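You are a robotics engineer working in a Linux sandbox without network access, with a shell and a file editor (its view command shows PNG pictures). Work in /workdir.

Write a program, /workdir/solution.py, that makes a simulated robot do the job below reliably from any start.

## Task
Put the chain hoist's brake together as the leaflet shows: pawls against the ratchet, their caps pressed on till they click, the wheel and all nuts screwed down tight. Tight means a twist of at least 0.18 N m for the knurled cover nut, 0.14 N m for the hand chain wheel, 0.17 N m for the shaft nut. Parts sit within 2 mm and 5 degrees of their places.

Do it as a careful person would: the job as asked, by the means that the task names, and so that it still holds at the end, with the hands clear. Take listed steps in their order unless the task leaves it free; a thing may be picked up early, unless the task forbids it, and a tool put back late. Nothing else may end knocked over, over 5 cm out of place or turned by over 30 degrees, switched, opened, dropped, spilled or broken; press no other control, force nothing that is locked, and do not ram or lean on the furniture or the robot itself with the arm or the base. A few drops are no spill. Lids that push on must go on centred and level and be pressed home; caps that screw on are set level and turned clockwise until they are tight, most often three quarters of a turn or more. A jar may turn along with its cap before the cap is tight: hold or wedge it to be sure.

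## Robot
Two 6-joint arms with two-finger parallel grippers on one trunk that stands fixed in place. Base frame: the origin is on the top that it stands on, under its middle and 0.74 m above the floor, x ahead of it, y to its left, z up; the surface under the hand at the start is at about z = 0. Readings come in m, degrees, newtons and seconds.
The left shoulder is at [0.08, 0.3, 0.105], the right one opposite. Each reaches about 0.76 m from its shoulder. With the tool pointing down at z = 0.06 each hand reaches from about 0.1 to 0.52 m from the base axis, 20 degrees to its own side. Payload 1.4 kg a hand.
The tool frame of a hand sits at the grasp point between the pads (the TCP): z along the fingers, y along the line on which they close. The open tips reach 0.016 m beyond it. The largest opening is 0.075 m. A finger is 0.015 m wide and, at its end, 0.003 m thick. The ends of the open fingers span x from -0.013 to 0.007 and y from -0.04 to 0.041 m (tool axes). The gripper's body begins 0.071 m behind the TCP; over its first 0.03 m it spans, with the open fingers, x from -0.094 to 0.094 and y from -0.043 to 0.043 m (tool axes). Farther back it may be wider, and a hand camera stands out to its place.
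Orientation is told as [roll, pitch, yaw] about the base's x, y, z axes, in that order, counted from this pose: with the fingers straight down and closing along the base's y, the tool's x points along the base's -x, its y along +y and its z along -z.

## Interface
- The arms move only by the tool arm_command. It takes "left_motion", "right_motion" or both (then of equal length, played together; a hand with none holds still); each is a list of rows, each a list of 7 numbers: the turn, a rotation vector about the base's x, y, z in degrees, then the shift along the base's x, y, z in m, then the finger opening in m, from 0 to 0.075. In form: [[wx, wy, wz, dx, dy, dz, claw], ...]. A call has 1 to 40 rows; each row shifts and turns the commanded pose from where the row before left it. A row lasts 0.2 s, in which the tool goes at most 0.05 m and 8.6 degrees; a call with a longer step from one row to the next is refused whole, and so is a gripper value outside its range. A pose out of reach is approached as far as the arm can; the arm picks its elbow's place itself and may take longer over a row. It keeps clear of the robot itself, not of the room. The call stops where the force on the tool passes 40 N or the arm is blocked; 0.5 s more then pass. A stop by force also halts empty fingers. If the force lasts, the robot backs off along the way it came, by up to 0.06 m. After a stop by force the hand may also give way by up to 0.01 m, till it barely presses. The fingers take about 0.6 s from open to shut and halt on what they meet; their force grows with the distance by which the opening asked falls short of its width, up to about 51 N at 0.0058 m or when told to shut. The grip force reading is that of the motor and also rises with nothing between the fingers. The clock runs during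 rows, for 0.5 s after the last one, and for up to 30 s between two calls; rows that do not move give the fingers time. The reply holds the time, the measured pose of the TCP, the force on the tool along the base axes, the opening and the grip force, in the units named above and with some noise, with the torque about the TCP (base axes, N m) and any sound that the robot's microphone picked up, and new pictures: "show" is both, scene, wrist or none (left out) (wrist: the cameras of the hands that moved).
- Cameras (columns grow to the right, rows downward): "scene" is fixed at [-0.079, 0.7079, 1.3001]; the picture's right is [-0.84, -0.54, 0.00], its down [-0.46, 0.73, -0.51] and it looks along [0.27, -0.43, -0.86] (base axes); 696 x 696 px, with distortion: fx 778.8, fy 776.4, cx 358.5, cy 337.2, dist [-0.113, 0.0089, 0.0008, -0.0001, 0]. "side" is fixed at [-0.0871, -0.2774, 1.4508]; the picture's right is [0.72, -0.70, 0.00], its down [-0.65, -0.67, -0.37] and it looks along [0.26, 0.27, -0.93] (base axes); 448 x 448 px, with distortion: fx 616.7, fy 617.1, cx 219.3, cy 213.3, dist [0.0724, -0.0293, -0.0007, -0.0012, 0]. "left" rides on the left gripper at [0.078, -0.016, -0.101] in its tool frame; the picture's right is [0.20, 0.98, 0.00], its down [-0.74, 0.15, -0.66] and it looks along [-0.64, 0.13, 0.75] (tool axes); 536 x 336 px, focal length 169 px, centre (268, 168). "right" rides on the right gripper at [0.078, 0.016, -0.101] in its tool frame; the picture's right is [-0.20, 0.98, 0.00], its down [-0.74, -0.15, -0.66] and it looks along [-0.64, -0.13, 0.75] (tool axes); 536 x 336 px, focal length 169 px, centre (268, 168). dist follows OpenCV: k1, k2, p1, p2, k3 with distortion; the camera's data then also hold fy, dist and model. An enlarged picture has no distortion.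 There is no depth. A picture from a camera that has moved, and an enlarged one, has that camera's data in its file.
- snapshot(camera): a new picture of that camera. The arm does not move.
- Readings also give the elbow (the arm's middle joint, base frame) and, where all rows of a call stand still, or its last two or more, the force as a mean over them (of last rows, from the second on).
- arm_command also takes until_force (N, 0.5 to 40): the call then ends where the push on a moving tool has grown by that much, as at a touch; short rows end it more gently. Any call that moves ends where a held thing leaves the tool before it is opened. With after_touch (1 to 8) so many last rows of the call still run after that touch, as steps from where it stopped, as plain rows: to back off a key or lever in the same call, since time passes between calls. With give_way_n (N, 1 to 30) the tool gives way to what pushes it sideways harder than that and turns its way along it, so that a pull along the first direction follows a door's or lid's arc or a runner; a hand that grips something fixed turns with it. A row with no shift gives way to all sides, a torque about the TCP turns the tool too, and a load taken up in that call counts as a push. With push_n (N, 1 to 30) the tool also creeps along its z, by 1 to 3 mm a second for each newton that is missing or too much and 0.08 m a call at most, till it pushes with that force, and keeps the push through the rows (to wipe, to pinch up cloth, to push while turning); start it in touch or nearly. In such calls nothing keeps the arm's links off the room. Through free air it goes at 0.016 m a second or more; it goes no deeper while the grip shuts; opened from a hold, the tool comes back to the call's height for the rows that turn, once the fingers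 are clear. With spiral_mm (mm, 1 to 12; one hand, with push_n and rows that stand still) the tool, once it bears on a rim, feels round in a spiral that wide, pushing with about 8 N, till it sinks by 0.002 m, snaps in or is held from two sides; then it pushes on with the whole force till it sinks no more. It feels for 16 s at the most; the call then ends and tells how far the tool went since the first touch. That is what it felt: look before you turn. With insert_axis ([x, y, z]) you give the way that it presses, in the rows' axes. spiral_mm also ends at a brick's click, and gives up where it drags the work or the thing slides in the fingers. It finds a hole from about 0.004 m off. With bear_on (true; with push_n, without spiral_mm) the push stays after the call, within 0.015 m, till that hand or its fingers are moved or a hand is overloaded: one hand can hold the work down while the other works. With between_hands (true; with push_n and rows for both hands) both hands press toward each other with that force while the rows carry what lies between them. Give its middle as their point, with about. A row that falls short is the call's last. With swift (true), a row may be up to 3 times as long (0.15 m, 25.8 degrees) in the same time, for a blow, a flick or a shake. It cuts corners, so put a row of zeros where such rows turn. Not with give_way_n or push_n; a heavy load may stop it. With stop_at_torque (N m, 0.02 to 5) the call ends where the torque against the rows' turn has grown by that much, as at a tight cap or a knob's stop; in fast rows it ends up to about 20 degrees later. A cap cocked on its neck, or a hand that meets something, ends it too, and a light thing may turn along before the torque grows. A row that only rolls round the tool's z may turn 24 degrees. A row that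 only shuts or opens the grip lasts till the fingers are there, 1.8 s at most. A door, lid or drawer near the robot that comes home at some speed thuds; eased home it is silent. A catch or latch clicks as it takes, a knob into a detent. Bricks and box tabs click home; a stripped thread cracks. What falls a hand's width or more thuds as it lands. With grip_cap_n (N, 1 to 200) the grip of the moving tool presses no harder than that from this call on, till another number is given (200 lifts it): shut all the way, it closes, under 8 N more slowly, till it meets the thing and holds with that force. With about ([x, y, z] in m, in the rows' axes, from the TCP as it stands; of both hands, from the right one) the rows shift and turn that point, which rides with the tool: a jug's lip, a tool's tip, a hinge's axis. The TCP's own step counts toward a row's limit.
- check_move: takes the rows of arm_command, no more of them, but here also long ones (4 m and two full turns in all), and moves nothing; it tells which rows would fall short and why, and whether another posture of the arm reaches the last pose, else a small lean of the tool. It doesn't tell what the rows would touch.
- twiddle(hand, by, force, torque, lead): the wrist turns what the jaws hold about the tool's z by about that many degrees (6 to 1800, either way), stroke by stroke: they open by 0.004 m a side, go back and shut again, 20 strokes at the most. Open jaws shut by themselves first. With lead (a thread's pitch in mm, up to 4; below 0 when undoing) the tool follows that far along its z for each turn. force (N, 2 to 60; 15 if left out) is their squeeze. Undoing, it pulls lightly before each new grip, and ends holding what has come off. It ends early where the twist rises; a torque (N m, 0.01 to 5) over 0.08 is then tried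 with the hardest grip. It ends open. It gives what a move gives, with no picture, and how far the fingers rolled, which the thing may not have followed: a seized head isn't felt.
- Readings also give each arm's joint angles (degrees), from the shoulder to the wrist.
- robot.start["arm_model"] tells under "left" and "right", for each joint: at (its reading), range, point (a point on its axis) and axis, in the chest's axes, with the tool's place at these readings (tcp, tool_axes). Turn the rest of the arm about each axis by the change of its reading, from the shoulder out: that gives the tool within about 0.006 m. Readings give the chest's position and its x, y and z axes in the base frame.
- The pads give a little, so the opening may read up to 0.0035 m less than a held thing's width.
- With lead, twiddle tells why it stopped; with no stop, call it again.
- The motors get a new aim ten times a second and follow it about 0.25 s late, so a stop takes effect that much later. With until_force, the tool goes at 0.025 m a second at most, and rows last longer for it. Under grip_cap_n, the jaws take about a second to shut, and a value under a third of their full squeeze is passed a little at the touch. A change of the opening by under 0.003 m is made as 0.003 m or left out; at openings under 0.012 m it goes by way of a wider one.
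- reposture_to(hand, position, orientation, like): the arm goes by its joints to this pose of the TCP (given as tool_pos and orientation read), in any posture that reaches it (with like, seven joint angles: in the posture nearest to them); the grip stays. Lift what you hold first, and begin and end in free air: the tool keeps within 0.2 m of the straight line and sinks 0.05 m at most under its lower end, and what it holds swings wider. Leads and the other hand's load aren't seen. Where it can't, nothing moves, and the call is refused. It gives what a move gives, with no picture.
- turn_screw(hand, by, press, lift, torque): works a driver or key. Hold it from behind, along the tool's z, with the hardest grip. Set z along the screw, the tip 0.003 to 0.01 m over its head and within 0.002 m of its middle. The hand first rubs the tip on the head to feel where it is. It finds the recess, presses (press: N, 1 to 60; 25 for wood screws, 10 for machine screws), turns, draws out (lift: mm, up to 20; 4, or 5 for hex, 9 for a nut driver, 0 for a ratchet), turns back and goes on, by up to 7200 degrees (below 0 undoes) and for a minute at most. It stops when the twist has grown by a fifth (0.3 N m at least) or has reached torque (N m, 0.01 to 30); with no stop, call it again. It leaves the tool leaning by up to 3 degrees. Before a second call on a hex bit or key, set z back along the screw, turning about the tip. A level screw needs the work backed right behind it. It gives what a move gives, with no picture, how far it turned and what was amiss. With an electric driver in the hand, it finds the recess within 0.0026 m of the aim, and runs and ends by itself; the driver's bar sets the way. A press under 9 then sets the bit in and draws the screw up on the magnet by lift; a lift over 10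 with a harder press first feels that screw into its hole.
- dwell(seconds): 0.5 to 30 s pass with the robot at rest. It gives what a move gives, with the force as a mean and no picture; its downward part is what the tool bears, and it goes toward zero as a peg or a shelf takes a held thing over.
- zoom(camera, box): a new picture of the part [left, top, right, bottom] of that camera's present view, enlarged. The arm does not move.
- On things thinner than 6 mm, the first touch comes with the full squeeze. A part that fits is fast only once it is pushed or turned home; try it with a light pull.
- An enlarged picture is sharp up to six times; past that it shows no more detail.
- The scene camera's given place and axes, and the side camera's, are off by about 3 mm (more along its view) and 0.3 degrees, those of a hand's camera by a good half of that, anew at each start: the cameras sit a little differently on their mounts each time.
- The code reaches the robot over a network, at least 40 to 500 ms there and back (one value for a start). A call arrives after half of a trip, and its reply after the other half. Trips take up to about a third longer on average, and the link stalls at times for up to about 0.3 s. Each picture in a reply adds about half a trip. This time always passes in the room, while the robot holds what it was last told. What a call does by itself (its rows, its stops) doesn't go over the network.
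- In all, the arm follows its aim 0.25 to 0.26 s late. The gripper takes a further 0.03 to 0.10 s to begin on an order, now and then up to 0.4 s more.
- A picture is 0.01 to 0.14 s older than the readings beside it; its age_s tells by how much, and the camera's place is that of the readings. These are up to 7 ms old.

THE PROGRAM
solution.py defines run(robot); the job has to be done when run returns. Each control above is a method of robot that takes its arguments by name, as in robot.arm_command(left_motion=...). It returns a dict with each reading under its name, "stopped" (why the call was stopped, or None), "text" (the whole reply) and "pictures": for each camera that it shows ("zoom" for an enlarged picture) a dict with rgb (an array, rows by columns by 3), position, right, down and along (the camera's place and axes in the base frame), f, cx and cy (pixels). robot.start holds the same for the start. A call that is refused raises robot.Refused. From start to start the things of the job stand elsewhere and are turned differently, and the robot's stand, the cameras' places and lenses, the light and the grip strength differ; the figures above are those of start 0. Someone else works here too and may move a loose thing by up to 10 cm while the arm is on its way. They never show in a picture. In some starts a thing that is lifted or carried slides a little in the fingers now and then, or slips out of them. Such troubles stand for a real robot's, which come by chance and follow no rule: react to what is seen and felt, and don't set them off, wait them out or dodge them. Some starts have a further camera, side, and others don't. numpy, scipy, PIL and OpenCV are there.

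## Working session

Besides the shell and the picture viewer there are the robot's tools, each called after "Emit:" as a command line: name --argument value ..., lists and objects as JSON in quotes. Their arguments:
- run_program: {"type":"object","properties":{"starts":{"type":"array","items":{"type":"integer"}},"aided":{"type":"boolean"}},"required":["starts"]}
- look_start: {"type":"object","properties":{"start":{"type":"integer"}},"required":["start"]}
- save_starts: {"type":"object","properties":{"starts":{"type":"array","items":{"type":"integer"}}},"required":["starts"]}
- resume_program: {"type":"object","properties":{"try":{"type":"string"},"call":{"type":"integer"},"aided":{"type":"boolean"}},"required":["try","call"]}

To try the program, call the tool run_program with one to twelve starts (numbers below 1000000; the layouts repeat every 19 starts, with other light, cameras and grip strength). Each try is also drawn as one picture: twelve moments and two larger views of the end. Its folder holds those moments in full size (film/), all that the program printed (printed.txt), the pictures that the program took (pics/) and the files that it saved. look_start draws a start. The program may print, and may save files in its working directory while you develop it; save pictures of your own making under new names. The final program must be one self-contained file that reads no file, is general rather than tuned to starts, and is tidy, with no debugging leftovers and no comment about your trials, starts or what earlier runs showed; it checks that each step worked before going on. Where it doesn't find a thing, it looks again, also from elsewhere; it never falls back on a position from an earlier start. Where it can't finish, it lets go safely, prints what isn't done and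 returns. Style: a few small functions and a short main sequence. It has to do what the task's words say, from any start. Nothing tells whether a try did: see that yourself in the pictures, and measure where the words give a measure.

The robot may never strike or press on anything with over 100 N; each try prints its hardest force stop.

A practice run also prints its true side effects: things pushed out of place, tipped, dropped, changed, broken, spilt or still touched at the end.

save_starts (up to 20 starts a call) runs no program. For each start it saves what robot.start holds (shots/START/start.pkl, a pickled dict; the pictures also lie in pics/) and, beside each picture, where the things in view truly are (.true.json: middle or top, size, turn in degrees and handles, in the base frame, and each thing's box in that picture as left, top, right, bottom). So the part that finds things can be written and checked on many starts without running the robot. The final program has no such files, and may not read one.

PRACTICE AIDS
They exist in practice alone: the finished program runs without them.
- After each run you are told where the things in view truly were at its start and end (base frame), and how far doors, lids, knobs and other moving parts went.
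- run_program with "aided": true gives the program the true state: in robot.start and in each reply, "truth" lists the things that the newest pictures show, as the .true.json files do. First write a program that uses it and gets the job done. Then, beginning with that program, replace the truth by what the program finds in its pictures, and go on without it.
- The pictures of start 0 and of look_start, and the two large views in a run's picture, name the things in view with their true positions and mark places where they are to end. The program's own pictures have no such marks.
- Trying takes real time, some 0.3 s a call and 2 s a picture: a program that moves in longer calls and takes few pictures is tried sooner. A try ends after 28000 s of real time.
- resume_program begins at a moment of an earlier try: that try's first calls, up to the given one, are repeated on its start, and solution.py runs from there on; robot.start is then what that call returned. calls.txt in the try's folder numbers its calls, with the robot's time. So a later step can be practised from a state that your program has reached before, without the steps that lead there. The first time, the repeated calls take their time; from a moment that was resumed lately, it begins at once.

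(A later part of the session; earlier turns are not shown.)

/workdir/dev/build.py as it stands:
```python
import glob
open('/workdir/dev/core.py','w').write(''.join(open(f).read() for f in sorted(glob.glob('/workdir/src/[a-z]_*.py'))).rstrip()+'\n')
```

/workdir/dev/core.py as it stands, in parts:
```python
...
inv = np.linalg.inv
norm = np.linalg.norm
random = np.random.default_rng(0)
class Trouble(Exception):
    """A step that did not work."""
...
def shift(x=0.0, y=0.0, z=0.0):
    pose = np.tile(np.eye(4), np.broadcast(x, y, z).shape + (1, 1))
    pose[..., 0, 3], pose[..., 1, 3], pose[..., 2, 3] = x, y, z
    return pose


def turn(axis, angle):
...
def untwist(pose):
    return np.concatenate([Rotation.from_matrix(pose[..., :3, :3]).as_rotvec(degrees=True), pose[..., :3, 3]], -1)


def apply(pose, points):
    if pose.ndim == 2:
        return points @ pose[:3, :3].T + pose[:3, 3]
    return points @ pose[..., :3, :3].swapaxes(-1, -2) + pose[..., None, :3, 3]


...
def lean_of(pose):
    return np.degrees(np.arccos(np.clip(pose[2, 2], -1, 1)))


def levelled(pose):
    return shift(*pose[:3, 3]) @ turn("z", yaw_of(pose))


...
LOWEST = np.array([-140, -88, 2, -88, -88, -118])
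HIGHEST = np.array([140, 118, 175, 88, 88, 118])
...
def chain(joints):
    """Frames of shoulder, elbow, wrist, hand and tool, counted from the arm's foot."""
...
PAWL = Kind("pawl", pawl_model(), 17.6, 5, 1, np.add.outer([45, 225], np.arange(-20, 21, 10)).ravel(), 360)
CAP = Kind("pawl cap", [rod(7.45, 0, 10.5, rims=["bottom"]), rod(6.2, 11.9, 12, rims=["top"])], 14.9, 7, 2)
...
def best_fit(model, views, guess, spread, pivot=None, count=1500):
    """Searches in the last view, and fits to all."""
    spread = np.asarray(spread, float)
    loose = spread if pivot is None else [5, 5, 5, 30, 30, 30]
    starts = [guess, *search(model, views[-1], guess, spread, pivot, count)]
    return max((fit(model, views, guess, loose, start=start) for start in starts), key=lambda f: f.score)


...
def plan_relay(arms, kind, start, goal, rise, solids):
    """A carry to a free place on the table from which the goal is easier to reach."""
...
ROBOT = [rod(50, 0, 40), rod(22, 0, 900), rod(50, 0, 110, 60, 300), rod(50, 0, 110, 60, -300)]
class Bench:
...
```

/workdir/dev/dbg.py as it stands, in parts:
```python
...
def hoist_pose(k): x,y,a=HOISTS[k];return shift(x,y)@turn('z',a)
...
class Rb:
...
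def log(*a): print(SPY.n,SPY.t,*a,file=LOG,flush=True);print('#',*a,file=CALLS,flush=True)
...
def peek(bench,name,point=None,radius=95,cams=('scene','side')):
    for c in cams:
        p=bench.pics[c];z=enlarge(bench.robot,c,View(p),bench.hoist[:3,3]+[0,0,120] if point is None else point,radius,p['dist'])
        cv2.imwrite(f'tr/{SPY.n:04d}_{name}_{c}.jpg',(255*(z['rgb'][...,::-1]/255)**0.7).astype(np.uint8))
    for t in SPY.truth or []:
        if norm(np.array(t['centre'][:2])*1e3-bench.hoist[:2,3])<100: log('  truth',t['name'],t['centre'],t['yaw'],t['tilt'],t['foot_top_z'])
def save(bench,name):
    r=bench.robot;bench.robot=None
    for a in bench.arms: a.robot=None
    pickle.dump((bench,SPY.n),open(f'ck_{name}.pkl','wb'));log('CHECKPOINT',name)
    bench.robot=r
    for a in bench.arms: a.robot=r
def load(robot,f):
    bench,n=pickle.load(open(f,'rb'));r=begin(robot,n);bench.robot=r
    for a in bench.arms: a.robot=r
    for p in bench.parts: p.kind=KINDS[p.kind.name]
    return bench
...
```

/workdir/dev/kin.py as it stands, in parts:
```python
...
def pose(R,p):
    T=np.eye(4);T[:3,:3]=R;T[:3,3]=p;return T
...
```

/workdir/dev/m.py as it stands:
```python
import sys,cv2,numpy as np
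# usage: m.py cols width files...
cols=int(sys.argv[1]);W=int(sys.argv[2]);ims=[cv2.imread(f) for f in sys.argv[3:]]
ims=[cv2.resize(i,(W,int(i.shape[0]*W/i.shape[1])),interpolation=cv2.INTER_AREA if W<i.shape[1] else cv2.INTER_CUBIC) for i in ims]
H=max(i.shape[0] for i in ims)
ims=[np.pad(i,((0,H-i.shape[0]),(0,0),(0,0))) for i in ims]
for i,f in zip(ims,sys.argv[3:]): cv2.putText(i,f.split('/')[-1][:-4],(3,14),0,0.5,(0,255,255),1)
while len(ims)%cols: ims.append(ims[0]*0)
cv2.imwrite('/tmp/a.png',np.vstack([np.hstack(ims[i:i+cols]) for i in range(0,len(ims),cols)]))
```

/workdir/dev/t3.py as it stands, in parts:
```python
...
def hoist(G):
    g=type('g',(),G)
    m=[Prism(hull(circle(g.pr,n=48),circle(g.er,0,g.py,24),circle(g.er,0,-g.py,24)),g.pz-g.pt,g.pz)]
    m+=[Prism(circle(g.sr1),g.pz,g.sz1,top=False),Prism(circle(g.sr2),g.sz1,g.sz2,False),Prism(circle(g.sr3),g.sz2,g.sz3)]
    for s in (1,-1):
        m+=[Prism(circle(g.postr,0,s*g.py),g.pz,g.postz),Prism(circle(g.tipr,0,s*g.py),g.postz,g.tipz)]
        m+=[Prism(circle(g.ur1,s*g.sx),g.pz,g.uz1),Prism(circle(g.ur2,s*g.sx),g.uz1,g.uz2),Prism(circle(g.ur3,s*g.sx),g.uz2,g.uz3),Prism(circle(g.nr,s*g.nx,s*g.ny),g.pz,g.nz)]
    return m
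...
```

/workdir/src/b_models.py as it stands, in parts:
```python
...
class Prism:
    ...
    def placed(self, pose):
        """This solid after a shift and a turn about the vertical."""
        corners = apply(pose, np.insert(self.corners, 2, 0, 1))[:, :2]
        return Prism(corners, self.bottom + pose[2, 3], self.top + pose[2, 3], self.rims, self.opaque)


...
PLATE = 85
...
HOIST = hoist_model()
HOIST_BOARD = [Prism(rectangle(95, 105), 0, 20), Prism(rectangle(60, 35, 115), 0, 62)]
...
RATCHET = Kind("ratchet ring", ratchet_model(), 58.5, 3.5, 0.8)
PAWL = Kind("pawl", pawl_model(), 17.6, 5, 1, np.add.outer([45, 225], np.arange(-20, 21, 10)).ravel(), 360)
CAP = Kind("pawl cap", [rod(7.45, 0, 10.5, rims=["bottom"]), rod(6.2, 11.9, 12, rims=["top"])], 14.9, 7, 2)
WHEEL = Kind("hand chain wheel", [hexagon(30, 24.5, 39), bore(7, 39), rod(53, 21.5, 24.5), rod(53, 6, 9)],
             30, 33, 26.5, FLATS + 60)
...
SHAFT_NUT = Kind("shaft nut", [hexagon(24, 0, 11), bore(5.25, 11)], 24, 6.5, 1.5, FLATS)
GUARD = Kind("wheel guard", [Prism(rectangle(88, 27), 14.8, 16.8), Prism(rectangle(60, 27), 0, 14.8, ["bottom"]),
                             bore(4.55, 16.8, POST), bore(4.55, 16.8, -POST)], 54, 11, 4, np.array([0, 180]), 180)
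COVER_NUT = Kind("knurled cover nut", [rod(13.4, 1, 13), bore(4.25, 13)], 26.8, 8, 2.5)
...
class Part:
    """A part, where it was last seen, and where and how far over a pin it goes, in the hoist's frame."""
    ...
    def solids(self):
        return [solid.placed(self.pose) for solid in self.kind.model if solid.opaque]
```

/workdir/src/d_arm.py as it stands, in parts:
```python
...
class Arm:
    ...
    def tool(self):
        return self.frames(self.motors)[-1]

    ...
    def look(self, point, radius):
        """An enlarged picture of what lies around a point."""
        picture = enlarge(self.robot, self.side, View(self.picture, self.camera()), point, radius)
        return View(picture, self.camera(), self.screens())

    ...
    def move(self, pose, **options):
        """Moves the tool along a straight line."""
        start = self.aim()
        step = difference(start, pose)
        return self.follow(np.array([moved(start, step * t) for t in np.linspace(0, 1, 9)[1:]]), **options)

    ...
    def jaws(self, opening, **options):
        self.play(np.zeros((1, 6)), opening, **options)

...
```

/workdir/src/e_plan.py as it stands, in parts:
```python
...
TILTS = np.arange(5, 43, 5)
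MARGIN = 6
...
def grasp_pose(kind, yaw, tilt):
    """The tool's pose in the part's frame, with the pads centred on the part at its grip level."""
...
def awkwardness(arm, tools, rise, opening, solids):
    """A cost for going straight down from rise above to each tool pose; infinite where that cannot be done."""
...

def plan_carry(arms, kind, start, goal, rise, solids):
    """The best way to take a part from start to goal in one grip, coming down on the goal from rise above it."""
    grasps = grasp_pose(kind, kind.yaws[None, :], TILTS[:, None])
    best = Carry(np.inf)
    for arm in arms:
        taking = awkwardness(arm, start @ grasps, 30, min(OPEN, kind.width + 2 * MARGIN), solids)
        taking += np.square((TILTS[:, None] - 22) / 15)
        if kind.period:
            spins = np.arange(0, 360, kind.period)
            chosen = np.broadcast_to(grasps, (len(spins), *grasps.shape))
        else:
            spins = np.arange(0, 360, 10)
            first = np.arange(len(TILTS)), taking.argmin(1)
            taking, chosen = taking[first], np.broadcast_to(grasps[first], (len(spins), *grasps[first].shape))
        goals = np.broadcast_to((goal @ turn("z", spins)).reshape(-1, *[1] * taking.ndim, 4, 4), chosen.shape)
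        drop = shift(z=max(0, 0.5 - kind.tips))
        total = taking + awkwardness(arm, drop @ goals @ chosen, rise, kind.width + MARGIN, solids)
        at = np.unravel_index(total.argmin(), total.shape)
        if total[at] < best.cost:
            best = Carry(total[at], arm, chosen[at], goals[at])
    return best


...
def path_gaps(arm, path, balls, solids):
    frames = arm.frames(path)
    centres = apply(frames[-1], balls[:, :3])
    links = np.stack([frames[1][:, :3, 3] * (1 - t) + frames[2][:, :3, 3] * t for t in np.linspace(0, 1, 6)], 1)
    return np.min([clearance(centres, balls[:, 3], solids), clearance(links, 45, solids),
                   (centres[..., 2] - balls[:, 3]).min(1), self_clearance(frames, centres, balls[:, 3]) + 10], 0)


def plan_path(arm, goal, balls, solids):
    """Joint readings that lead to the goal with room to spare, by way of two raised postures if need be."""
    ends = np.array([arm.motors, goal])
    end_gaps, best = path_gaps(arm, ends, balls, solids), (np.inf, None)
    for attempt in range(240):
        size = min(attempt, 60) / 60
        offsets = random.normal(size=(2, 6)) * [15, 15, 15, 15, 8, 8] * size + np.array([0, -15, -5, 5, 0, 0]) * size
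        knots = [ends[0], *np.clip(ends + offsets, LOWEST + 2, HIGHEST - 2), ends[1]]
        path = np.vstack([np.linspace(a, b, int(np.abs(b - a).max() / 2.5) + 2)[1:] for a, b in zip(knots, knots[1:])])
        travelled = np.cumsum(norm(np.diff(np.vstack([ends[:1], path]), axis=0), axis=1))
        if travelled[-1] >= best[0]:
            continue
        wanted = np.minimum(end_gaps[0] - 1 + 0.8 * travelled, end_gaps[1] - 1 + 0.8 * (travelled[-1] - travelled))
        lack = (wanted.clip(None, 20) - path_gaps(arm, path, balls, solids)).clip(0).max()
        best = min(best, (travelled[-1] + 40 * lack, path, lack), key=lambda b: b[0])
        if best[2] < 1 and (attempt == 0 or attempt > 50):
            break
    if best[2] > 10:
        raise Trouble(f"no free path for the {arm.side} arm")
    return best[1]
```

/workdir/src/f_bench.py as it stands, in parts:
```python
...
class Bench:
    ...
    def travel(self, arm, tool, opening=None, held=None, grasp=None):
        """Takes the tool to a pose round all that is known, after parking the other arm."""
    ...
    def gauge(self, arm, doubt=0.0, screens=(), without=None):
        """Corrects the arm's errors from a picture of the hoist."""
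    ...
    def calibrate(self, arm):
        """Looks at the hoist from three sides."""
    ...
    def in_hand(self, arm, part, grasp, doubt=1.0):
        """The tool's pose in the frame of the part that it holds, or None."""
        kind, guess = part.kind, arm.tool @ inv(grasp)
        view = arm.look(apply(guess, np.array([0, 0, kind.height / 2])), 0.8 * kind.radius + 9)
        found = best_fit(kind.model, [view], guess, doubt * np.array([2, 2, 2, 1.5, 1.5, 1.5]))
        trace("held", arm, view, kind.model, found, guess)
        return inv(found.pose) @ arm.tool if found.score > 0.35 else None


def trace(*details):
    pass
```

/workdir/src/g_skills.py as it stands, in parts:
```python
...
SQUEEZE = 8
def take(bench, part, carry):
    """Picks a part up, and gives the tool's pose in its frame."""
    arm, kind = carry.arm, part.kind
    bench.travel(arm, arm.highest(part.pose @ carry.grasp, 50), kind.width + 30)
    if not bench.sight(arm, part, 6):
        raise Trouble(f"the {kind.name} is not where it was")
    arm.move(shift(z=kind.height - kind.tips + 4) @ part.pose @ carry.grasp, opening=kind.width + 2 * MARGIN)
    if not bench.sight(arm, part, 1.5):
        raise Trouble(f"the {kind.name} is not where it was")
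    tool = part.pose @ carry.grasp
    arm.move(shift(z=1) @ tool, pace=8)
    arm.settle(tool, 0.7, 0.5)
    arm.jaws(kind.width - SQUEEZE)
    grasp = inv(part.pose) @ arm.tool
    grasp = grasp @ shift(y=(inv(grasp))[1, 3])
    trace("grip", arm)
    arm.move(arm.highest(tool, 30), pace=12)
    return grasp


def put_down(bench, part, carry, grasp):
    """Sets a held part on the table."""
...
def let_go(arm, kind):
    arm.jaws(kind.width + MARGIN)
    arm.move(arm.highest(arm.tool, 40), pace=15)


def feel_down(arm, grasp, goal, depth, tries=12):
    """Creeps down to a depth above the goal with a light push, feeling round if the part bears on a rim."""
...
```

View /tmp/a.png

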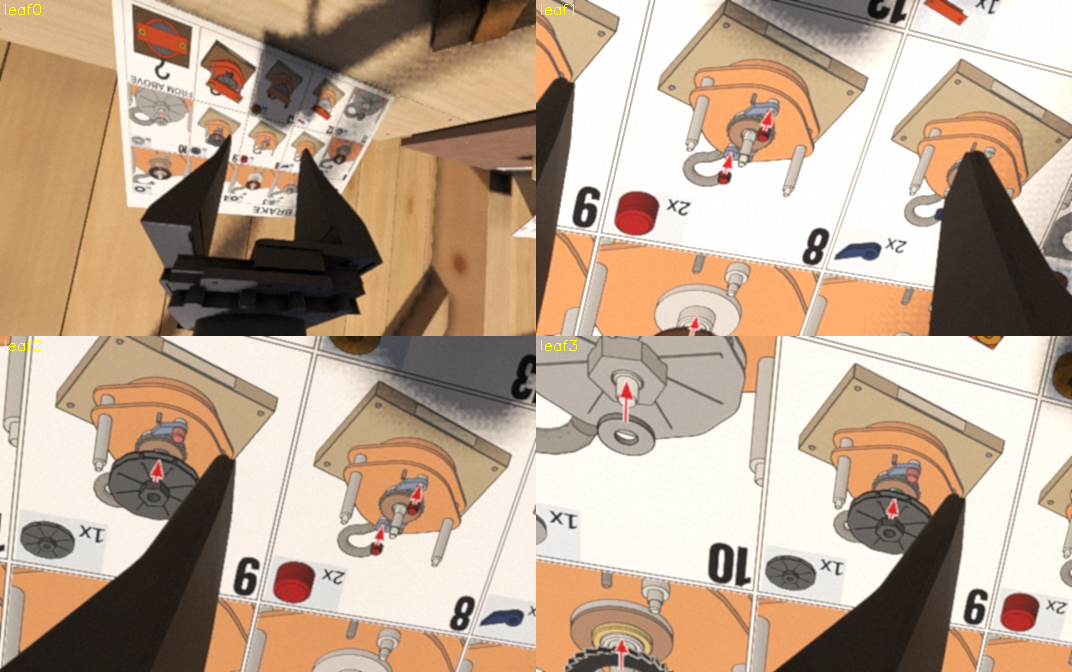

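```bash
cd /workdir; grep -n "" runs/013_start0/moves.txt | tail -32 | cut -c1-260; cat runs/013_start0/printed.txt | tail -30 | cut -c1-250
```

```text
65:183 199.3 r 6 [-5.3, 3.0, 40.5, 54.7, -30.0, -17.5] 75.0 {} -> [358.6, -49.2, 213.8] F [-4.8, -3.1, -4.0] M [0.0, -0.03, -0.02] w 75.0 0.0 
66:# gauge right 0.55 [ 0.36  0.02  0.05 -1.91  1.29  0.08] [358.09  51.29 110.08]
67:185 203.3 r 12 [-6.0, -0.0, -79.7, -100.2, 82.9, 1.4] 75.0 {} -> [259.0, 34.2, 214.8] F [-0.3, -2.3, -1.0] M [0.04, 0.04, 0.04] w 75.0 0.2 
68:# gauge right 0.48 [ 0.23  0.22  0.08 -1.69  0.6  -0.75] [358.31  50.6  109.25]
69:187 206.2 r 7 [-0.9, 3.3, -23.4, -61.2, -146.3, -146.1] 47.6 {} -> [196.8, -111.0, 69.7] F [1.5, 2.6, 0.6] M [-0.07, 0.07, 0.02] w 48.0 0.1 
70:# sight right 0.8 [ 0.02  0.1  -0.58  2.46  1.55  0.17] [ 210.51 -121.32    0.17]
71:189 207.5 r 2 [-0.1, 0.0, -0.6, 1.6, -1.4, -39.3] 29.6 {} -> [196.4, -112.8, 31.7] F [0.1, 0.4, 1.5] M [-0.08, 0.03, 0.04] w 29.9 0.1 
72:# sight right 0.84 [ 0.03  0.11  0.01  0.   -0.5   0.32] [ 210.09 -121.47    0.32]
73:191 208.8 r 2 [-0.0, 0.0, 0.0, -0.5, -0.0, -10.0] 29.6 {} -> [197.5, -114.0, 21.0] F [0.1, 1.4, 1.0] M [-0.04, 0.02, -0.02] w 29.9 0.2 
74:192 209.6 r 1 [-0.1, -0.2, -0.0, 1.3, 0.8, -2.2] 29.6 {} -> [198.4, -113.4, 19.7] F [-0.5, 0.2, 3.6] M [0.03, 0.01, 0.01] w 29.9 0.2 
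75:193 210.4 r 1 [-0.0, 0.0, -0.0, 0.6, 0.3, -0.2] 29.6 {} -> [198.3, -113.1, 19.6] F [-2.5, -2.1, 4.9] M [0.08, 0.0, -0.08] w 29.9 0.1 
76:194 211.2 r 1 [0.1, 0.0, -0.1, 0.7, 0.1, -0.1] 29.6 {} -> [198.6, -113.6, 19.4] F [-2.3, -1.2, 8.7] M [0.07, -0.01, 0.01] w 29.9 0.0 
77:195 211.9 r 1 [0.0, 0.0, -0.0, 0.4, 0.5, 0.1] 29.6 {} -> [198.6, -113.4, 19.3] F [-2.4, -2.3, 10.0] M [0.19, -0.05, -0.03] w 29.7 0.0 
78:196 212.9 r 1 [0.0, 0.0, 0.0, 0.0, 0.0, 0.0] 9.6 {} -> [199.8, -111.8, 19.3] F [-2.5, -0.6, 7.8] M [-0.1, -0.03, -0.04] w 16.5 35.3 
79:# grip right w 16.5 [ 206.62 -119.25   17.38]
80:197 214.1 r 3 [0.0, -0.0, 0.0, 0.4, -0.5, 30.3] 9.6 {} -> [201.1, -112.3, 47.3] F [0.0, 0.9, -2.5] M [0.08, 0.01, -0.01] w 16.5 35.5 
81:198 217.8 r 15 [12.2, 1.3, 106.3, 9.4, -2.9, 0.7] 9.6 {} -> [210.3, -118.0, 47.5] F [-2.0, -2.1, -1.9] M [0.02, 0.07, -0.07] w 16.5 35.6 
82:199 220.3 r 10 [-0.0, 0.0, 0.0, -0.5, 0.6, -36.4] 9.6 {'until_force': 8} -> [211.8, -115.6, 20.7] F [1.7, 1.9, 1.7] M [-0.06, 0.02, -0.01] w 16.5 35.3 stopped in row 10 (right hand): the force on the tool changed by as much as was asked; the commanded pose 
83:200 221.2 r 1 [0.0, 0.0, 0.0, 0.0, 0.0, 0.0] 23.6 {} -> [211.0, -115.8, 20.8] F [-1.5, -1.7, 0.8] M [-0.03, 0.01, 0.0] w 23.3 0.0 
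84:201 222.4 r 3 [0.1, 0.4, -0.2, -0.3, -0.9, 40.5] 23.6 {} -> [211.5, -114.7, 58.8] F [-0.2, 0.6, -1.5] M [0.06, -0.04, -0.02] w 23.5 0.1 
85:# PUT pawl left 1.6857294243434047 False [407.  50.  93.]
86:202 227.8 r 24 [-3.4, 20.6, -175.6, -125.2, -515.8, 82.2] 75.0 {} -> [84.9, -629.0, 144.5] F [-1.2, 3.5, -2.5] M [-0.06, -0.05, 0.03] w 75.0 0.1 
87:203 235.8 l 36 [39.7, -20.0, -171.5, 125.8, -740.6, -71.6] 47.6 {} -> [221.9, -113.2, 72.8] F [0.2, -0.9, 1.6] M [0.01, 0.04, -0.01] w 48.0 0.0 
88:# sight left 0.78 [-0.18 -0.1  23.6   0.35  2.39  1.37] [ 215.42 -117.32    1.37]
89:205 237.5 l 4 [-0.6, -0.2, 23.6, -2.6, 0.9, -38.5] 29.6 {} -> [218.7, -113.2, 33.0] F [-1.1, 2.7, 0.7] M [0.0, 0.01, 0.02] w 29.9 0.1 
90:# sight left 0.82 [-0.12  0.12 -0.    0.11  0.57  0.4 ] [ 215.16 -117.48    0.4 ]
91:207 238.8 l 2 [-0.0, 0.0, -0.0, -0.3, 0.2, -9.8] 29.6 {} -> [218.2, -112.6, 22.5] F [0.8, 0.7, 0.4] M [0.02, 0.06, -0.05] w 29.9 0.0 
92:208 239.6 l 1 [-0.4, -0.1, 0.1, -1.0, -0.5, -2.8] 29.6 {} -> [217.0, -113.1, 20.6] F [1.5, -2.8, 5.0] M [0.06, 0.1, -0.03] w 29.9 0.1 
93:209 240.6 l 1 [0.0, 0.0, 0.0, 0.0, 0.0, 0.0] 9.6 {} -> [215.9, -113.8, 20.5] F [-1.1, 3.9, 3.1] M [-0.07, 0.02, -0.05] w 16.5 34.8 
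94:# grip left w 16.5 [ 212.38 -114.22   17.79]
95:210 241.8 l 3 [-0.0, -0.0, 0.0, 0.2, 0.2, 30.0] 9.6 {} -> [218.2, -113.1, 45.0] F [-0.6, 1.0, -3.0] M [-0.07, 0.0, -0.01] w 16.5 33.7 
96:211 244.4 l 26 [-14.3, 20.5, 42.5, 189.1, 165.3, 83.1] 9.6 {} -> [205.6, -210.9, 253.3] F [-0.3, -0.6, -0.2] M [0.01, 0.0, 0.0] w 9.9 0.0 heard: thud stopped in row 7 (left hand): the held thing left the tool; the commanded pose is now the measured one
Traceback (most recent call last):
  File "solution.py", line 28, in run
    arm,part,g,goal=fetch(b,PAWL,seat,24)
                    ~~~~~^^^^^^^^^^^^^^^^
  File "solution.py", line 15, in fetch
    b.travel(arm,shift(z=rise)@c.goal@g,held=part,grasp=g)
    ~~~~~~~~^^^^^^^^^^^^^^^^^^^^^^^^^^^^^^^^^^^^^^^^^^^^^^
  File "/workdir/dev/core.py", line 842, in travel
    raise Trouble(f"the {arm.side} arm was stopped on its way: {arm.reply['stopped']}")
core.Trouble: the left arm was stopped on its way: stopped in row 7 (left hand): the held thing left the tool; the commanded pose is now the measured one
```

```bash
cd /workdir; python3 - <<'E'
import re
s=open('src/e_plan.py').read()
i=s.index('def plan_path')
s=s[:i]+'''def plan_path(arm, goal, balls, solids):
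    """Joint readings that lead to the goal by a short, low way with room to spare."""
    ends = np.array([arm.motors, goal])
    end_gaps = path_gaps(arm, ends, balls, solids)

    def rated(knots):
        corners = [ends[0], *np.clip(knots, LOWEST + 2, HIGHEST - 2), ends[1]]
        legs = [np.linspace(a, b, int(np.abs(b - a).max() / 2.5) + 2)[1:] for a, b in zip(corners, corners[1:])]
        path = np.vstack([ends[:1], *legs])
        tools = chain(path)[-1]
        steps = norm(np.diff(tools[:, :3, 3], axis=0), axis=1) + norm(np.diff(path, axis=0), axis=1)
        travelled = np.cumsum(steps)
        wanted = np.minimum(end_gaps[0] - 1 + 0.3 * travelled, end_gaps[1] - 1 + 0.3 * (travelled[-1] - travelled))
        lack = (wanted.clip(None, 18) - path_gaps(arm, path[1:], balls, solids)).clip(0)
        return steps @ (1 + tools[1:, 2, 3] / 200 + lack / 2) + 30 * lack.max(), lack.max(), knots, path[1:]

    straight = ends[0] + np.outer([0.15, 0.5, 0.85], ends[1] - ends[0])
    best = rated(straight)
    for attempt in range(400):
        if best[1] < 1 and (attempt == 0 or attempt > 70):
            break
        if attempt < 6:
            knots = straight - [0, 7 * (attempt + 1), 0, 0, 0, 0]
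        else:
            knots = best[2] + random.normal(size=(3, 6)) * random.choice([3, 6, 15]) * (random.random((3, 6)) < 0.4)
        best = min(best, rated(knots), key=lambda rating: rating[0])
    if best[1] > 10:
        raise Trouble(f"there is no free path for the {arm.side} arm")
    return best[3]


'''
s=s.replace('''def plan_carry(arms, kind, start, goal, rise, solids):
    """The best way to take a part from start to goal in one grip, coming down on the goal from rise above it."""
''','''def plan_carry(arms, kind, start, goal, rise, solids, sweep=0):
    """The best way to take a part from start to goal in one grip.

    It comes down on the goal from rise above it, and can there be turned clockwise by the sweep.
    """
''').replace('''        total = taking + awkwardness(arm, drop @ goals @ chosen, rise, kind.width + MARGIN, solids)
''','''        opening = kind.width + (3 if sweep else 1) * MARGIN
        placing = awkwardness(arm, drop @ goals @ chosen, rise, opening, solids)
        total = taking + np.max([np.roll(placing, k, 0) for k in range(sweep // 10 + 1)], 0)
''')
open('src/e_plan.py','w').write(s)
s=open('src/b_models.py').read()
s=s.replace("np.add.outer([45, 225], np.arange(-20, 21, 10)).ravel(), 360","np.array([43, 30, 17, 223, 210, 197]), 360")
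open('src/b_models.py','w').write(s)
E
python3 dev/build.py; cat > dev/t11.py <<'E'
from dbg import *
import time
# feasible sweeps for the screwed parts
for k in (0,1,3,4,8,13,18,10):
    b=Bench(Rb(k));b.hoist=hoist_pose(k);P=b.hoist@shift(z=PLATE)
    base=ROBOT+[x.placed(b.hoist) for x in HOIST+HOIST_BOARD]
    wheel=Part(WHEEL,P@shift(z=18)).solids();guard=Part(GUARD,P@shift(z=61)@turn('z',90)).solids()
    for kind,seat,rise,sol in ((WHEEL,shift(z=18),60,base),(SHAFT_NUT,shift(z=61),16,base+wheel),(COVER_NUT,shift(0,70,78),14,base+wheel+guard),(COVER_NUT,shift(0,-70,78),14,base+wheel+guard)):
        out=[]
        for arm in b.arms:
            T=P@seat@turn('z',np.arange(0,360,10))[:,None]@grasp_pose(kind,0,TILTS)[None]
            c=awkwardness(arm,T,rise,kind.width+18,sol)
            r=[]
            for sw in (60,90,120,180):
                m=np.max([np.roll(c,i,0) for i in range(sw//10+1)],0);at=np.unravel_index(m.argmin(),m.shape)
                r.append(f'{m.min():.1f}/{TILTS[at[1]]}' if m.min()<99 else '-')
            out.append(' '.join(r))
        print(k,kind.name[:8],' | '.join(out))
E
cd dev; OMP_NUM_THREADS=1 python3 t11.py
```

```text
0 hand cha 0.9/40 1.2/40 1.8/40 - | 0.9/40 1.4/40 - -
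0 shaft nu 0.9/40 1.2/40 1.4/40 - | 0.9/40 1.2/40 2.0/40 -
0 knurled  1.4/40 1.7/40 2.1/40 - | 1.6/40 - - -
0 knurled  1.5/40 1.7/40 4.0/40 - | 1.4/40 1.7/40 2.5/40 -
1 hand cha 0.9/40 1.1/40 2.1/40 - | - - - -
1 shaft nu 1.0/40 1.1/40 1.6/40 - | 1.1/40 - - -
1 knurled  1.5/40 1.7/40 2.5/40 - | - - - -
1 knurled  1.5/40 1.6/40 2.4/40 - | 1.5/40 1.9/40 - -
3 hand cha 0.9/40 1.2/40 1.9/40 - | 0.9/40 1.4/40 - -
3 shaft nu 1.0/40 1.2/40 1.5/40 - | 0.9/40 1.2/40 3.7/40 -
3 knurled  1.5/40 1.8/40 2.5/40 - | 1.6/40 - - -
3 knurled  1.5/40 1.7/40 2.3/40 - | 1.4/40 1.7/40 2.5/40 -
4 hand cha - - - - | 0.9/40 1.1/40 2.1/40 -
4 shaft nu 1.1/40 - - - | 1.0/40 1.1/40 1.6/40 -
4 knurled  1.5/40 1.9/40 - - | 1.5/40 1.6/40 2.4/40 -
4 knurled  - - - - | 1.5/40 1.7/40 2.5/40 -
8 hand cha 1.0/40 2.3/40 - - | 0.9/40 1.1/40 2.1/40 -
8 shaft nu 0.9/40 1.3/40 - - | 1.0/40 1.1/40 1.5/40 -
8 knurled  1.5/40 1.7/40 4.1/40 - | 1.4/40 1.7/40 2.3/40 -
8 knurled  - - - - | 1.5/40 1.7/40 2.3/40 -
13 hand cha 0.9/40 1.2/40 1.8/40 - | 0.9/40 1.2/40 1.8/40 -
13 shaft nu 0.9/40 1.2/40 1.5/40 - | 0.9/40 1.2/40 1.5/40 -
13 knurled  1.5/40 1.7/40 2.2/40 - | 1.5/40 1.7/40 - -
13 knurled  1.5/40 1.7/40 - - | 1.5/40 1.7/40 2.2/40 -
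18 hand cha 0.9/40 1.2/40 2.1/40 - | - - - -
18 shaft nu 1.0/40 1.1/40 1.6/40 - | - - - -
18 knurled  1.5/40 1.7/40 2.3/40 - | - - - -
18 knurled  1.5/40 1.7/40 2.6/40 - | 1.6/40 - - -
10 hand cha 0.9/40 1.2/40 1.9/40 - | - - - -
10 shaft nu 0.9/40 1.2/40 1.5/40 - | - - - -
10 knurled  1.5/40 1.7/40 2.3/40 - | - - - -
10 knurled  1.5/40 1.8/40 2.2/40 - | 1.5/40 - - -
```

```bash
cd /workdir; python3 - <<'E'
s=open('src/f_bench.py').read()
s=s.replace("doubt * np.array([2, 2, 2, 1.5, 1.5, 1.5]))","doubt * np.array([2, 2, 8, 1.5, 1.5, 1.5]))")
open('src/f_bench.py','w').write(s)
s=open('src/g_skills.py').read()
s=s.replace("arm.jaws(kind.width - SQUEEZE)","arm.jaws(0)")
open('src/g_skills.py','w').write(s)
E
python3 dev/build.py
cat > dev/exp.py <<'E'
from dbg import *
def fetch(b,kind,seat,over,sweep=0):
    P=b.hoist@shift(z=PLATE);rise=over-seat[2,3]+6
    while True:
        c,part=min([(plan_carry(b.arms,kind,p.pose,P@seat,rise,b.solids(p),sweep),p) for p in b.parts if p.kind is kind and not p.fitted],key=lambda c:c[0].cost)
        relay=c.cost>6
        if relay: c=plan_relay(b.arms,kind,part.pose,P@seat,rise,b.solids(part))
        arm=c.arm;log('PUT',kind.name,arm.side,c.cost,relay,c.goal[:3,3],'tilt',180-lean_of(c.grasp))
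        if arm.doubt[0,0]>0.99: b.calibrate(arm)
        g=take(b,part,c)
        g2=b.in_hand(arm,part,g);g=g if g2 is None else g2
        if not relay: break
        put_down(b,part,c,g)
    b.travel(arm,shift(z=rise)@c.goal@g,held=part,grasp=g)
    b.gauge(arm,screens=[x.placed(levelled(arm.tool@inv(g))).planes-[0,0,0,2] for x in kind.model if x.opaque])
    g2=b.in_hand(arm,part,g,0.5);g=g if g2 is None else g2
    arm.move(shift(z=rise-1)@c.goal@g)
    return arm,part,g,c.goal
def seen(b,arm,part,spread,r=None):
    v=arm.look(apply(part.pose,np.array([0,0,part.kind.height/2])),r or part.kind.radius+10)
    v.screens+=[s.planes+[0,0,0,0.3] for s in b.solids(part) if s.top>part.pose[2,3]+1 and s.radius<70]
    f=best_fit(part.kind.model,[v],part.pose,spread);core.trace('placed',arm,v,part.kind.model,f,part.pose)
    return f
def extra(arm): return ' '.join(l for l in arm.reply['text'].split('\n') if not l.startswith(('left','right','chest','time_s')))[:150]
E
cat > solution.py <<'E'
import sys; sys.path.insert(0,'/workdir/dev')
from exp import *
def run(robot):
    b=load(robot,'/workdir/runs/012_start0/ck_disc15.pkl');arm=b.arms[0]
    b.hoist[2,3]=0
    for seat in (shift(-47,0,8)@turn('z',-93),shift(47,0,8)@turn('z',87)):
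        arm,part,g,goal=fetch(b,PAWL,seat,24)
        h=feel_down(arm,g,goal,0)
        g2=b.in_hand(arm,part,g,0.5);g=g if g2 is None else g2;peek(b,'held',cams=[])
        goal=goal@turn('z',7)
        arm.move(shift(z=-0.5)@goal@g,swing=3);log('turned',untwist(inv(goal)@arm.tool@inv(g)))
        b.in_hand(arm,part,g,0.5);peek(b,'held',cams=[])
        let_go(arm,PAWL);part.pose=goal;part.fitted=True
        b.robot.dwell(seconds=1);b.gauge(arm)
        seen(b,arm,part,[.5,.5,4,.5,.5,.5])
        peek(b,'after',cams=['side'])
    save(b,'pawls')
    for seat in (shift(-47,0,16),shift(47,0,16)):
        arm,part,g,goal=fetch(b,CAP,seat,24)
        h=feel_down(arm,g,goal,0,5)
        b.in_hand(arm,part,g)
        for F in (10,18,26,34):
            arm.move(shift(z=-12)@arm.tool,until_force=F,pace=2);log('press',F,(inv(goal)@arm.tool@inv(g))[:3,3],extra(arm))
            if 'click' in arm.reply['text']: break
        b.in_hand(arm,part,g)
        let_go(arm,CAP);part.pose=goal;part.fitted=True
        seen(b,arm,part,[.5,.5,4,.5,.5,1.5])
        peek(b,'after',cams=['side'])
    save(b,'caps')
E
```

```text
(no output)
```

Emit:
resume_program --try "012_start0" --call 141 --aided true

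```text
start 0: the program ran to its end; ended at 342 s after 170 calls; force stops 0; side effects: none; picture: runs/014_start0/film.png
truly, at the start (base frame, m): brake hub middle [0.356, 0.449, 0.03], turned -123.0 degrees; friction disc middle [0.433, 0.403, 0.023], turned -123.0 degrees; friction disc middle [0.387, 0.331, 0.023], turned -123.0 degrees; bronze bush middle [0.313, 0.382, 0.024], turned -123.0 degrees; ratchet ring middle [0.338, 0.256, 0.024], turned -123.0 degrees; check washer middle [0.272, 0.32, 0.023], turned -123.0 degrees; pawl middle [0.218, -0.125, 0.004], turned -79.0 degrees; pawl middle [0.311, -0.098, 0.004], turned -75.0 degrees; wheel guard middle [0.45, -0.26, 0.009], turned 173.0 degrees; pawl cap middle [0.317, -0.181, 0.006], turned -78.0 degrees; knurled cover nut middle [0.382, -0.164, 0.007], turned -86.0 degrees; pawl cap middle [0.127, -0.219, 0.006], turned 119.0 degrees; knurled cover nut middle [0.279, -0.396, 0.007], turned 31.0 degrees; hand chain wheel middle [0.499, -0.104, 0.02], turned -2.0 degrees; shaft nut middle [0.1, -0.002, 0.006], turned -113.0 degrees; brake parts rest middle [0.348, 0.354, 0.011], turned -123.0 degrees
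truly, at the end (base frame, m): brake hub middle [0.36, 0.05, 0.094], turned 166.0 degrees; friction disc middle [0.36, 0.05, 0.102], turned -174.0 degrees; bronze bush middle [0.359, 0.049, 0.097], turned 170.0 degrees; ratchet ring middle [0.359, 0.049, 0.097], turned -179.0 degrees; check washer middle [0.272, 0.32, 0.023], turned -123.0 degrees; pawl middle [0.41, 0.062, 0.095], turned 145.0 degrees; pawl middle [0.323, 0.043, 0.105], turned -86.0 degrees; wheel guard middle [0.45, -0.26, 0.009], turned 173.0 degrees; pawl cap middle [0.314, 0.049, 0.115], turned -69.0 degrees; knurled cover nut middle [0.382, -0.164, 0.007], turned -86.0 degrees; pawl cap middle [0.127, -0.219, 0.006], turned 119.0 degrees; knurled cover nut middle [0.279, -0.396, 0.007], turned 31.0 degrees; hand chain wheel middle [0.499, -0.104, 0.02], turned -2.0 degrees; shaft nut middle [0.1, -0.002, 0.006], turned -113.0 degrees; chalk flask middle [0.1, -0.98, 0.051], turned -90.0 degrees; hoist brake leaflet middle [0.671, 0.267, 0.133], turned -91.0 degrees
```

```bash
cd /workdir/runs/014_start0; grep -v "truth \(brake hub\|friction\|bronze\|ratchet\)" dev.txt | grep -v "^[0-9]* [0-9.]* feel" | cut -c1-170; ls tr/*.jpg | tr '\n' ' '
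```

```text
141 0 PUT pawl left 2.250420291907967 False [313.  50.  93.] tilt 19.99999999999997
143 151.2 sight left 0.75 [ 0.21  0.14 -0.1   0.22  3.3   0.02] [304.38 -92.23   0.02]
145 152.5 sight left 0.81 [ 0.16  0.14  0.01 -0.04 -0.36 -0.  ] [304.04 -92.29  -0.  ]
152 158.8 grip left w 16.5 [302.04 -93.34  17.56]
154 159.9 held left 0.78 [-0.16  0.24  1.07  1.25  1.35  1.6 ] [306.09 -96.26  27.37]
156 162.7 gauge left 0.49 [-0.16 -0.11  0.06  1.41  1.8   0.07] [361.41  51.8  110.07]
157 162.7 held left 0.8 [ 0.02 -0.08 -0.    0.09  0.15 -0.03] [313.85  40.28 114.85]
175 179.7 held left 0.81 [-0.09  0.1   0.05 -0.01  0.07 -0.02] [313.49  49.7  100.65]
175 179.7   truth pawl [0.322, 0.042, 0.106] -93.0 1 [0.101, 0.11]
176 181.1 turned [ 0.13  0.04 -1.21  0.22  0.08  6.51]
177 181.1 held left 0.8 [-0.38  0.31  0.47  0.06  0.1  -0.03] [313.19  49.73  99.48]
177 181.1   truth pawl [0.323, 0.043, 0.105] -87.0 1 [0.101, 0.11]
181 185.0 gauge left 0.41 [ 0.12 -0.   -0.   -0.91 -0.87 -0.27] [359.09  49.13 109.73]
182 185.0 placed left 0.43 [-0.08  0.03  1.11 -0.24  1.09  0.55] [314.07  50.32  93.55]
183 185.0   truth pawl [0.323, 0.043, 0.105] -86.0 3 [0.1, 0.11]
183 185.0 PUT pawl right 4.949322186344939 True [154.7  -55.17   0.  ] tilt 19.99999999999997
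186 198.0 gauge right 0.55 [ 2.02  0.58  1.14 -6.52  6.84  4.89] [353.48  56.84 114.89]
188 200.6 gauge right 0.55 [ 0.34 -0.   -0.03 -1.63  0.84 -0.06] [358.37  50.84 109.94]
190 204.2 gauge right 0.5 [ 0.34  0.14  0.01 -0.68 -0.17  0.18] [359.32  49.83 110.18]
192 206.9 sight right 0.77 [-0.01  0.09 -0.15  2.06  0.43  0.89] [ 209.33 -121.15    0.89]
194 208.2 sight right 0.77 [-0.03  0.05  0.05 -0.02 -0.41  0.54] [ 209.18 -121.64    0.54]
201 214.9 grip right w 16.5 [ 206.54 -116.98   17.21]
203 216.1 held right 0.76 [ 0.16 -0.03 -0.32  0.22  0.41  0.5 ] [ 213.74 -121.92   28.75]
207 225.0 PUT pawl left 2.781416390907595 False [407.  50.  93.] tilt 19.99999999999997
210 237.5 sight left 0.72 [ 0.09  0.1  -1.28 -0.54 -0.8   0.56] [158.63 -57.7    0.56]
212 238.9 sight left 0.78 [-0.02  0.2   0.16  0.95  0.42  0.59] [159.13 -57.03   0.59]
217 243.6 grip left w 16.5 [158.15 -53.53  17.58]
219 244.8 held left 0.84 [ 0.21  0.71 -1.16  0.12 -0.1   0.55] [158.76 -55.8   28.75]
221 248.6 gauge left 0.39 [-0.05 -0.16  0.14  0.87  0.77 -0.37] [360.87  50.77 109.63]
222 248.6 held left 0.82 [-0.09  0.25  0.04  0.09  0.11  0.07] [403.69  48.53 115.96]
240 265.9 held left 0.78 [-0.06  0.34  0.12  0.03  0.1   0.12] [407.63  50.48 100.95]
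240 265.9   truth pawl [0.4, 0.058, 0.105] 87.0 0 [0.101, 0.11]
240 265.9   truth pawl [0.323, 0.043, 0.105] -86.0 3 [0.1, 0.11]
241 267.3 turned [-0.17  0.29 -0.76 -0.74  0.06  6.87]
242 267.3 held left 0.78 [0.09 0.04 0.01 0.02 0.06 0.03] [406.93  49.28  99.89]
242 267.3   truth pawl [0.4, 0.057, 0.105] 93.0 0 [0.101, 0.11]
242 267.3   truth pawl [0.323, 0.043, 0.105] -86.0 3 [0.1, 0.11]
246 272.3 gauge left 0.42 [ 0.09 -0.14  0.01 -0.97 -0.69 -0.15] [359.03  49.31 109.85]
247 272.3 placed left 0.3 [ 0.1  -0.26  9.29 -0.9   0.24  0.29] [406.83  49.08  93.29]
248 272.3   truth pawl [0.41, 0.062, 0.095] 145.0 90 [0.072, 0.119]
248 272.3   truth pawl [0.323, 0.043, 0.105] -86.0 3 [0.1, 0.11]
248 272.3 CHECKPOINT pawls
248 272.3 PUT pawl cap left 1.7248616631286264 False [313.  50. 101.] tilt 25.0
250 275.7 sight left 0.67 [-0.09  0.07 -0.36  0.78  0.94  0.62] [ 318.09 -181.57    0.62]
252 277.0 sight left 0.69 [-0.09  0.02 -0.02  0.5  -0.02  1.23] [ 318.5  -182.4     1.23]
256 280.8 grip left w 13.6 [ 316.43 -179.27   17.84]
258 282.0 held left 0.74 [ 0.17 -0.04  0.   -1.11  0.15 -0.4 ] [ 318.86 -184.13   27.92]
260 285.0 gauge left 0.41 [-0.22  0.14  0.2   1.08  0.92  0.22] [361.08  50.92 110.22]
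261 285.0 held left 0.71 [-0.05  0.07  0.   -0.24 -0.02  0.1 ] [309.83  49.58 111.41]
270 293.6 held left 0.74 [-0.07  0.22  0.   -0.37 -0.21  0.29] [314.12  49.33 107.67]
271 295.2 press 10 [2.79 0.73 6.79] stopped in row 4 (left hand): the force on the tool changed by as much as was asked; the commanded pose now lies on the row's line, as
272 297.1 press 18 [2.76 0.86 6.86] stopped in row 7 (left hand): the force on the tool changed by as much as was asked; the commanded pose now lies on the row's line, as
273 299.0 press 26 [3.09 0.74 3.91] 
274 300.0 press 34 [ 3.73 -0.14  0.87] 
275 300.0 held left 0.55 [-0.32  0.38 -0.    0.26  0.15 -0.25] [314.38  46.24 101.64]
278 302.7 placed left 0.34 [ 0.01  0.01 -0.19  0.1  -0.26  0.27] [312.79  49.82 101.27]
279 302.7   truth pawl [0.41, 0.062, 0.095] 145.0 90 [0.072, 0.119]
279 302.7   truth pawl [0.323, 0.043, 0.105] -86.0 3 [0.1, 0.11]
279 302.7   truth pawl cap [0.314, 0.049, 0.115] -69.0 3 [0.109, 0.122]
279 302.7 PUT pawl cap left 2.223308080360871 False [407.  50. 101.] tilt 25.0
281 305.6 sight left 0.69 [ 0.02 -0.11  0.23 -2.98  0.29  0.48] [ 128.2  -221.75    0.48]
283 306.7 sight left 0.69 [ 0.05 -0.15  0.05 -0.39 -0.35  0.8 ] [ 128.96 -222.14    0.8 ]
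290 312.7 grip left w 0.0 [ 125.29 -214.88   41.77]
292 313.9 held left 0.2 [ 1.   -0.17 -0.06 -1.03 -1.96  2.02] [ 132.76 -223.33   31.47]
294 317.9 gauge left 0.43 [ 0.11  0.18  0.28 -0.88 -0.8  -0.29] [359.12  49.2  109.71]
295 317.9 held left 0.13 [ 0.08 -0.07  0.01  0.06 -0.4   0.13] [406.66  53.63 137.26]
302 332.4 held left 0.04 [ 0.02 -0.02 -0.01  0.17  0.33 -0.31] [405.87  50.17 195.04]
303 334.2 press 10 [ 2.57 -0.02 84.23] 
304 336.0 press 18 [ 4.11  0.1  76.61] 
305 337.4 press 26 [ 6.12  0.19 66.2 ] 
306 339.1 press 34 [ 7.31  0.96 57.37] 
307 339.1 held left 0.16 [-0.18 -0.22  0.27  0.91  1.09 -1.37] [399.36  53.71 157.02]
310 341.9 placed left 0.28 [-0.03 -0.14 -0.02 -0.26  0.22  0.93] [407.06  49.67 101.93]
311 341.9   truth pawl [0.41, 0.062, 0.095] 145.0 90 [0.072, 0.119]
311 341.9   truth pawl [0.323, 0.043, 0.105] -86.0 3 [0.1, 0.11]
311 341.9   truth pawl cap [0.314, 0.049, 0.115] -69.0 3 [0.109, 0.122]
311 341.9 CHECKPOINT caps
tr/0143_sight.jpg tr/0145_sight.jpg tr/0154_held.jpg tr/0156_gauge.jpg tr/0157_held.jpg tr/0175_held.jpg tr/0177_held.jpg tr/0181_gauge.jpg tr/0182_placed.jpg tr/0183_after_side.jpg tr/0186_gauge.jpg tr/0188_gauge.jpg tr/0190_gauge.jpg tr/0192_sight.jpg tr/0194_sight.jpg tr/0203_held.jpg tr/0210_sight.jpg tr/0212_sight.jpg tr/0219_held.jpg tr/0221_gauge.jpg tr/0222_held.jpg tr/0240_held.jpg tr/0242_held.jpg tr/0246_gauge.jpg tr/0247_placed.jpg tr/0248_after_side.jpg tr/0250_sight.jpg tr/0252_sight.jpg tr/0258_held.jpg tr/0260_gauge.jpg tr/0261_held.jpg tr/0270_held.jpg tr/0275_held.jpg tr/0278_placed.jpg tr/0279_after_side.jpg tr/0281_sight.jpg tr/0283_sight.jpg tr/0292_held.jpg tr/0294_gauge.jpg tr/0295_held.jpg tr/0302_held.jpg tr/0307_held.jpg tr/0310_placed.jpg tr/0311_after_side.jpg 
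```

```bash
cd /workdir/runs/014_start0/tr; python3 /workdir/dev/m.py 3 400 0175_held.jpg 0182_placed.jpg 0183_after_side.jpg 0242_held.jpg 0247_placed.jpg 0248_after_side.jpg 0270_held.jpg 0278_placed.jpg 0283_sight.jpg; cd ..; grep -n "" moves.txt | grep -E "^[0-9]+:(17[0-9]|24[0-6]|28[4-9]|290) " | cut -c1-200
```

```text
42:170 175.8 l 1 [0.1, -0.0, -0.0, -0.3, -1.1, -0.0] 0.0 {} -> [315.4, 52.6, 118.2] F [-2.3, 3.2, 3.9] M [-0.05, 0.06, -0.01] w 16.5 51.1 
44:171 176.8 l 2 [0.1, 0.0, 0.0, 1.4, 1.1, -0.0] 0.0 {} -> [316.1, 53.1, 117.9] F [-3.3, 2.3, 5.4] M [0.0, 0.06, -0.02] w 16.5 51.7 
46:172 177.8 l 2 [0.1, -0.0, -0.1, -1.7, 0.4, -0.3] 0.0 {} -> [316.1, 53.4, 117.8] F [-0.8, -0.4, 10.2] M [0.04, 0.09, 0.0] w 16.5 50.8 
48:173 178.7 l 2 [0.1, 0.0, -0.1, 0.5, -1.4, -0.1] 0.0 {} -> [315.6, 52.6, 117.9] F [-1.9, 2.8, 4.6] M [-0.01, 0.06, 0.02] w 16.5 50.8 
50:174 179.7 l 2 [0.1, 0.0, -0.0, 0.3, 2.1, 0.1] 0.0 {} -> [316.1, 52.9, 117.8] F [-2.6, 2.7, 6.4] M [-0.03, 0.12, 0.02] w 16.5 51.0 
58:176 181.1 l 3 [-0.2, -0.3, 7.0, -0.8, -1.5, -5.7] 0.0 {} -> [315.4, 52.8, 116.7] F [-4.3, 3.4, 19.3] M [-0.08, 0.0, -0.09] w 16.5 51.3 
66:178 182.2 l 1 [0.0, 0.0, 0.0, 0.0, 0.0, 0.0] 23.6 {} -> [315.2, 54.3, 110.9] F [-0.1, 0.9, 4.5] M [-0.01, -0.17, -0.01] w 23.1 0.1 
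67:179 183.4 l 3 [0.8, 0.4, -0.7, 0.2, 1.5, 41.3] 23.6 {} -> [316.1, 54.6, 150.5] F [-2.1, 2.5, -1.6] M [-0.07, 0.0, 0.02] w 23.3 0.0 
156:241 267.3 l 3 [0.3, -0.1, 6.9, -0.6, -1.7, -6.0] 0.0 {} -> [408.4, 51.3, 117.6] F [-1.6, 1.2, 14.3] M [-0.06, 0.13, -0.09] w 16.5 51.0 
164:243 269.4 l 1 [0.0, 0.0, 0.0, 0.0, 0.0, 0.0] 23.6 {} -> [408.9, 51.7, 119.6] F [-0.8, 0.9, -1.2] M [0.0, -0.02, 0.0] w 23.3 0.0 
165:244 270.8 l 4 [-0.5, -0.4, -0.7, 0.8, -0.1, 49.4] 23.6 {} -> [410.9, 50.6, 160.4] F [-5.2, 3.7, -3.3] M [-0.04, -0.03, -0.05] w 23.3 0.1 
229:284 307.9 l 2 [-0.0, 0.0, 0.1, 0.8, -0.8, -12.8] 26.9 {} -> [128.0, -214.4, 54.3] F [-0.5, -1.1, 1.4] M [0.01, -0.01, 0.02] w 26.6 0.1 
230:285 308.7 l 1 [-0.6, -0.6, 0.2, 2.0, -3.6, -24.8] 26.9 {} -> [129.1, -214.7, 49.0] F [-0.4, -1.2, 2.7] M [0.07, 0.02, -0.03] w 26.4 0.0 
231:286 309.4 l 1 [-0.6, -0.7, 0.1, 1.0, -3.4, -19.5] 26.9 {} -> [129.1, -214.6, 49.0] F [0.5, -0.1, 1.9] M [0.07, 0.07, -0.02] w 26.4 0.0 
232:287 310.2 l 1 [-0.6, -0.7, 0.1, 1.0, -3.5, -19.5] 26.9 {} -> [129.2, -214.6, 48.9] F [-0.6, -0.9, 2.2] M [0.06, 0.03, 0.01] w 26.4 0.1 
233:288 311.0 l 1 [-0.6, -0.7, 0.1, 1.0, -3.5, -19.5] 26.9 {} -> [129.2, -214.6, 48.8] F [-0.7, 0.9, 2.9] M [0.04, 0.02, -0.01] w 26.4 0.2 
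234:289 311.8 l 1 [-0.6, -0.7, 0.1, 1.0, -3.5, -19.4] 26.9 {} -> [129.2, -214.5, 48.8] F [-0.7, 0.4, 1.1] M [0.04, 0.04, 0.0] w 26.4 0.0 
235:290 312.7 l 1 [0.0, 0.0, 0.0, 0.0, 0.0, 0.0] 0.0 {} -> [129.6, -215.4, 47.8] F [-0.3, 5.9, 0.0] M [-0.04, -0.03, 0.01] w 0.0 39.8 
```

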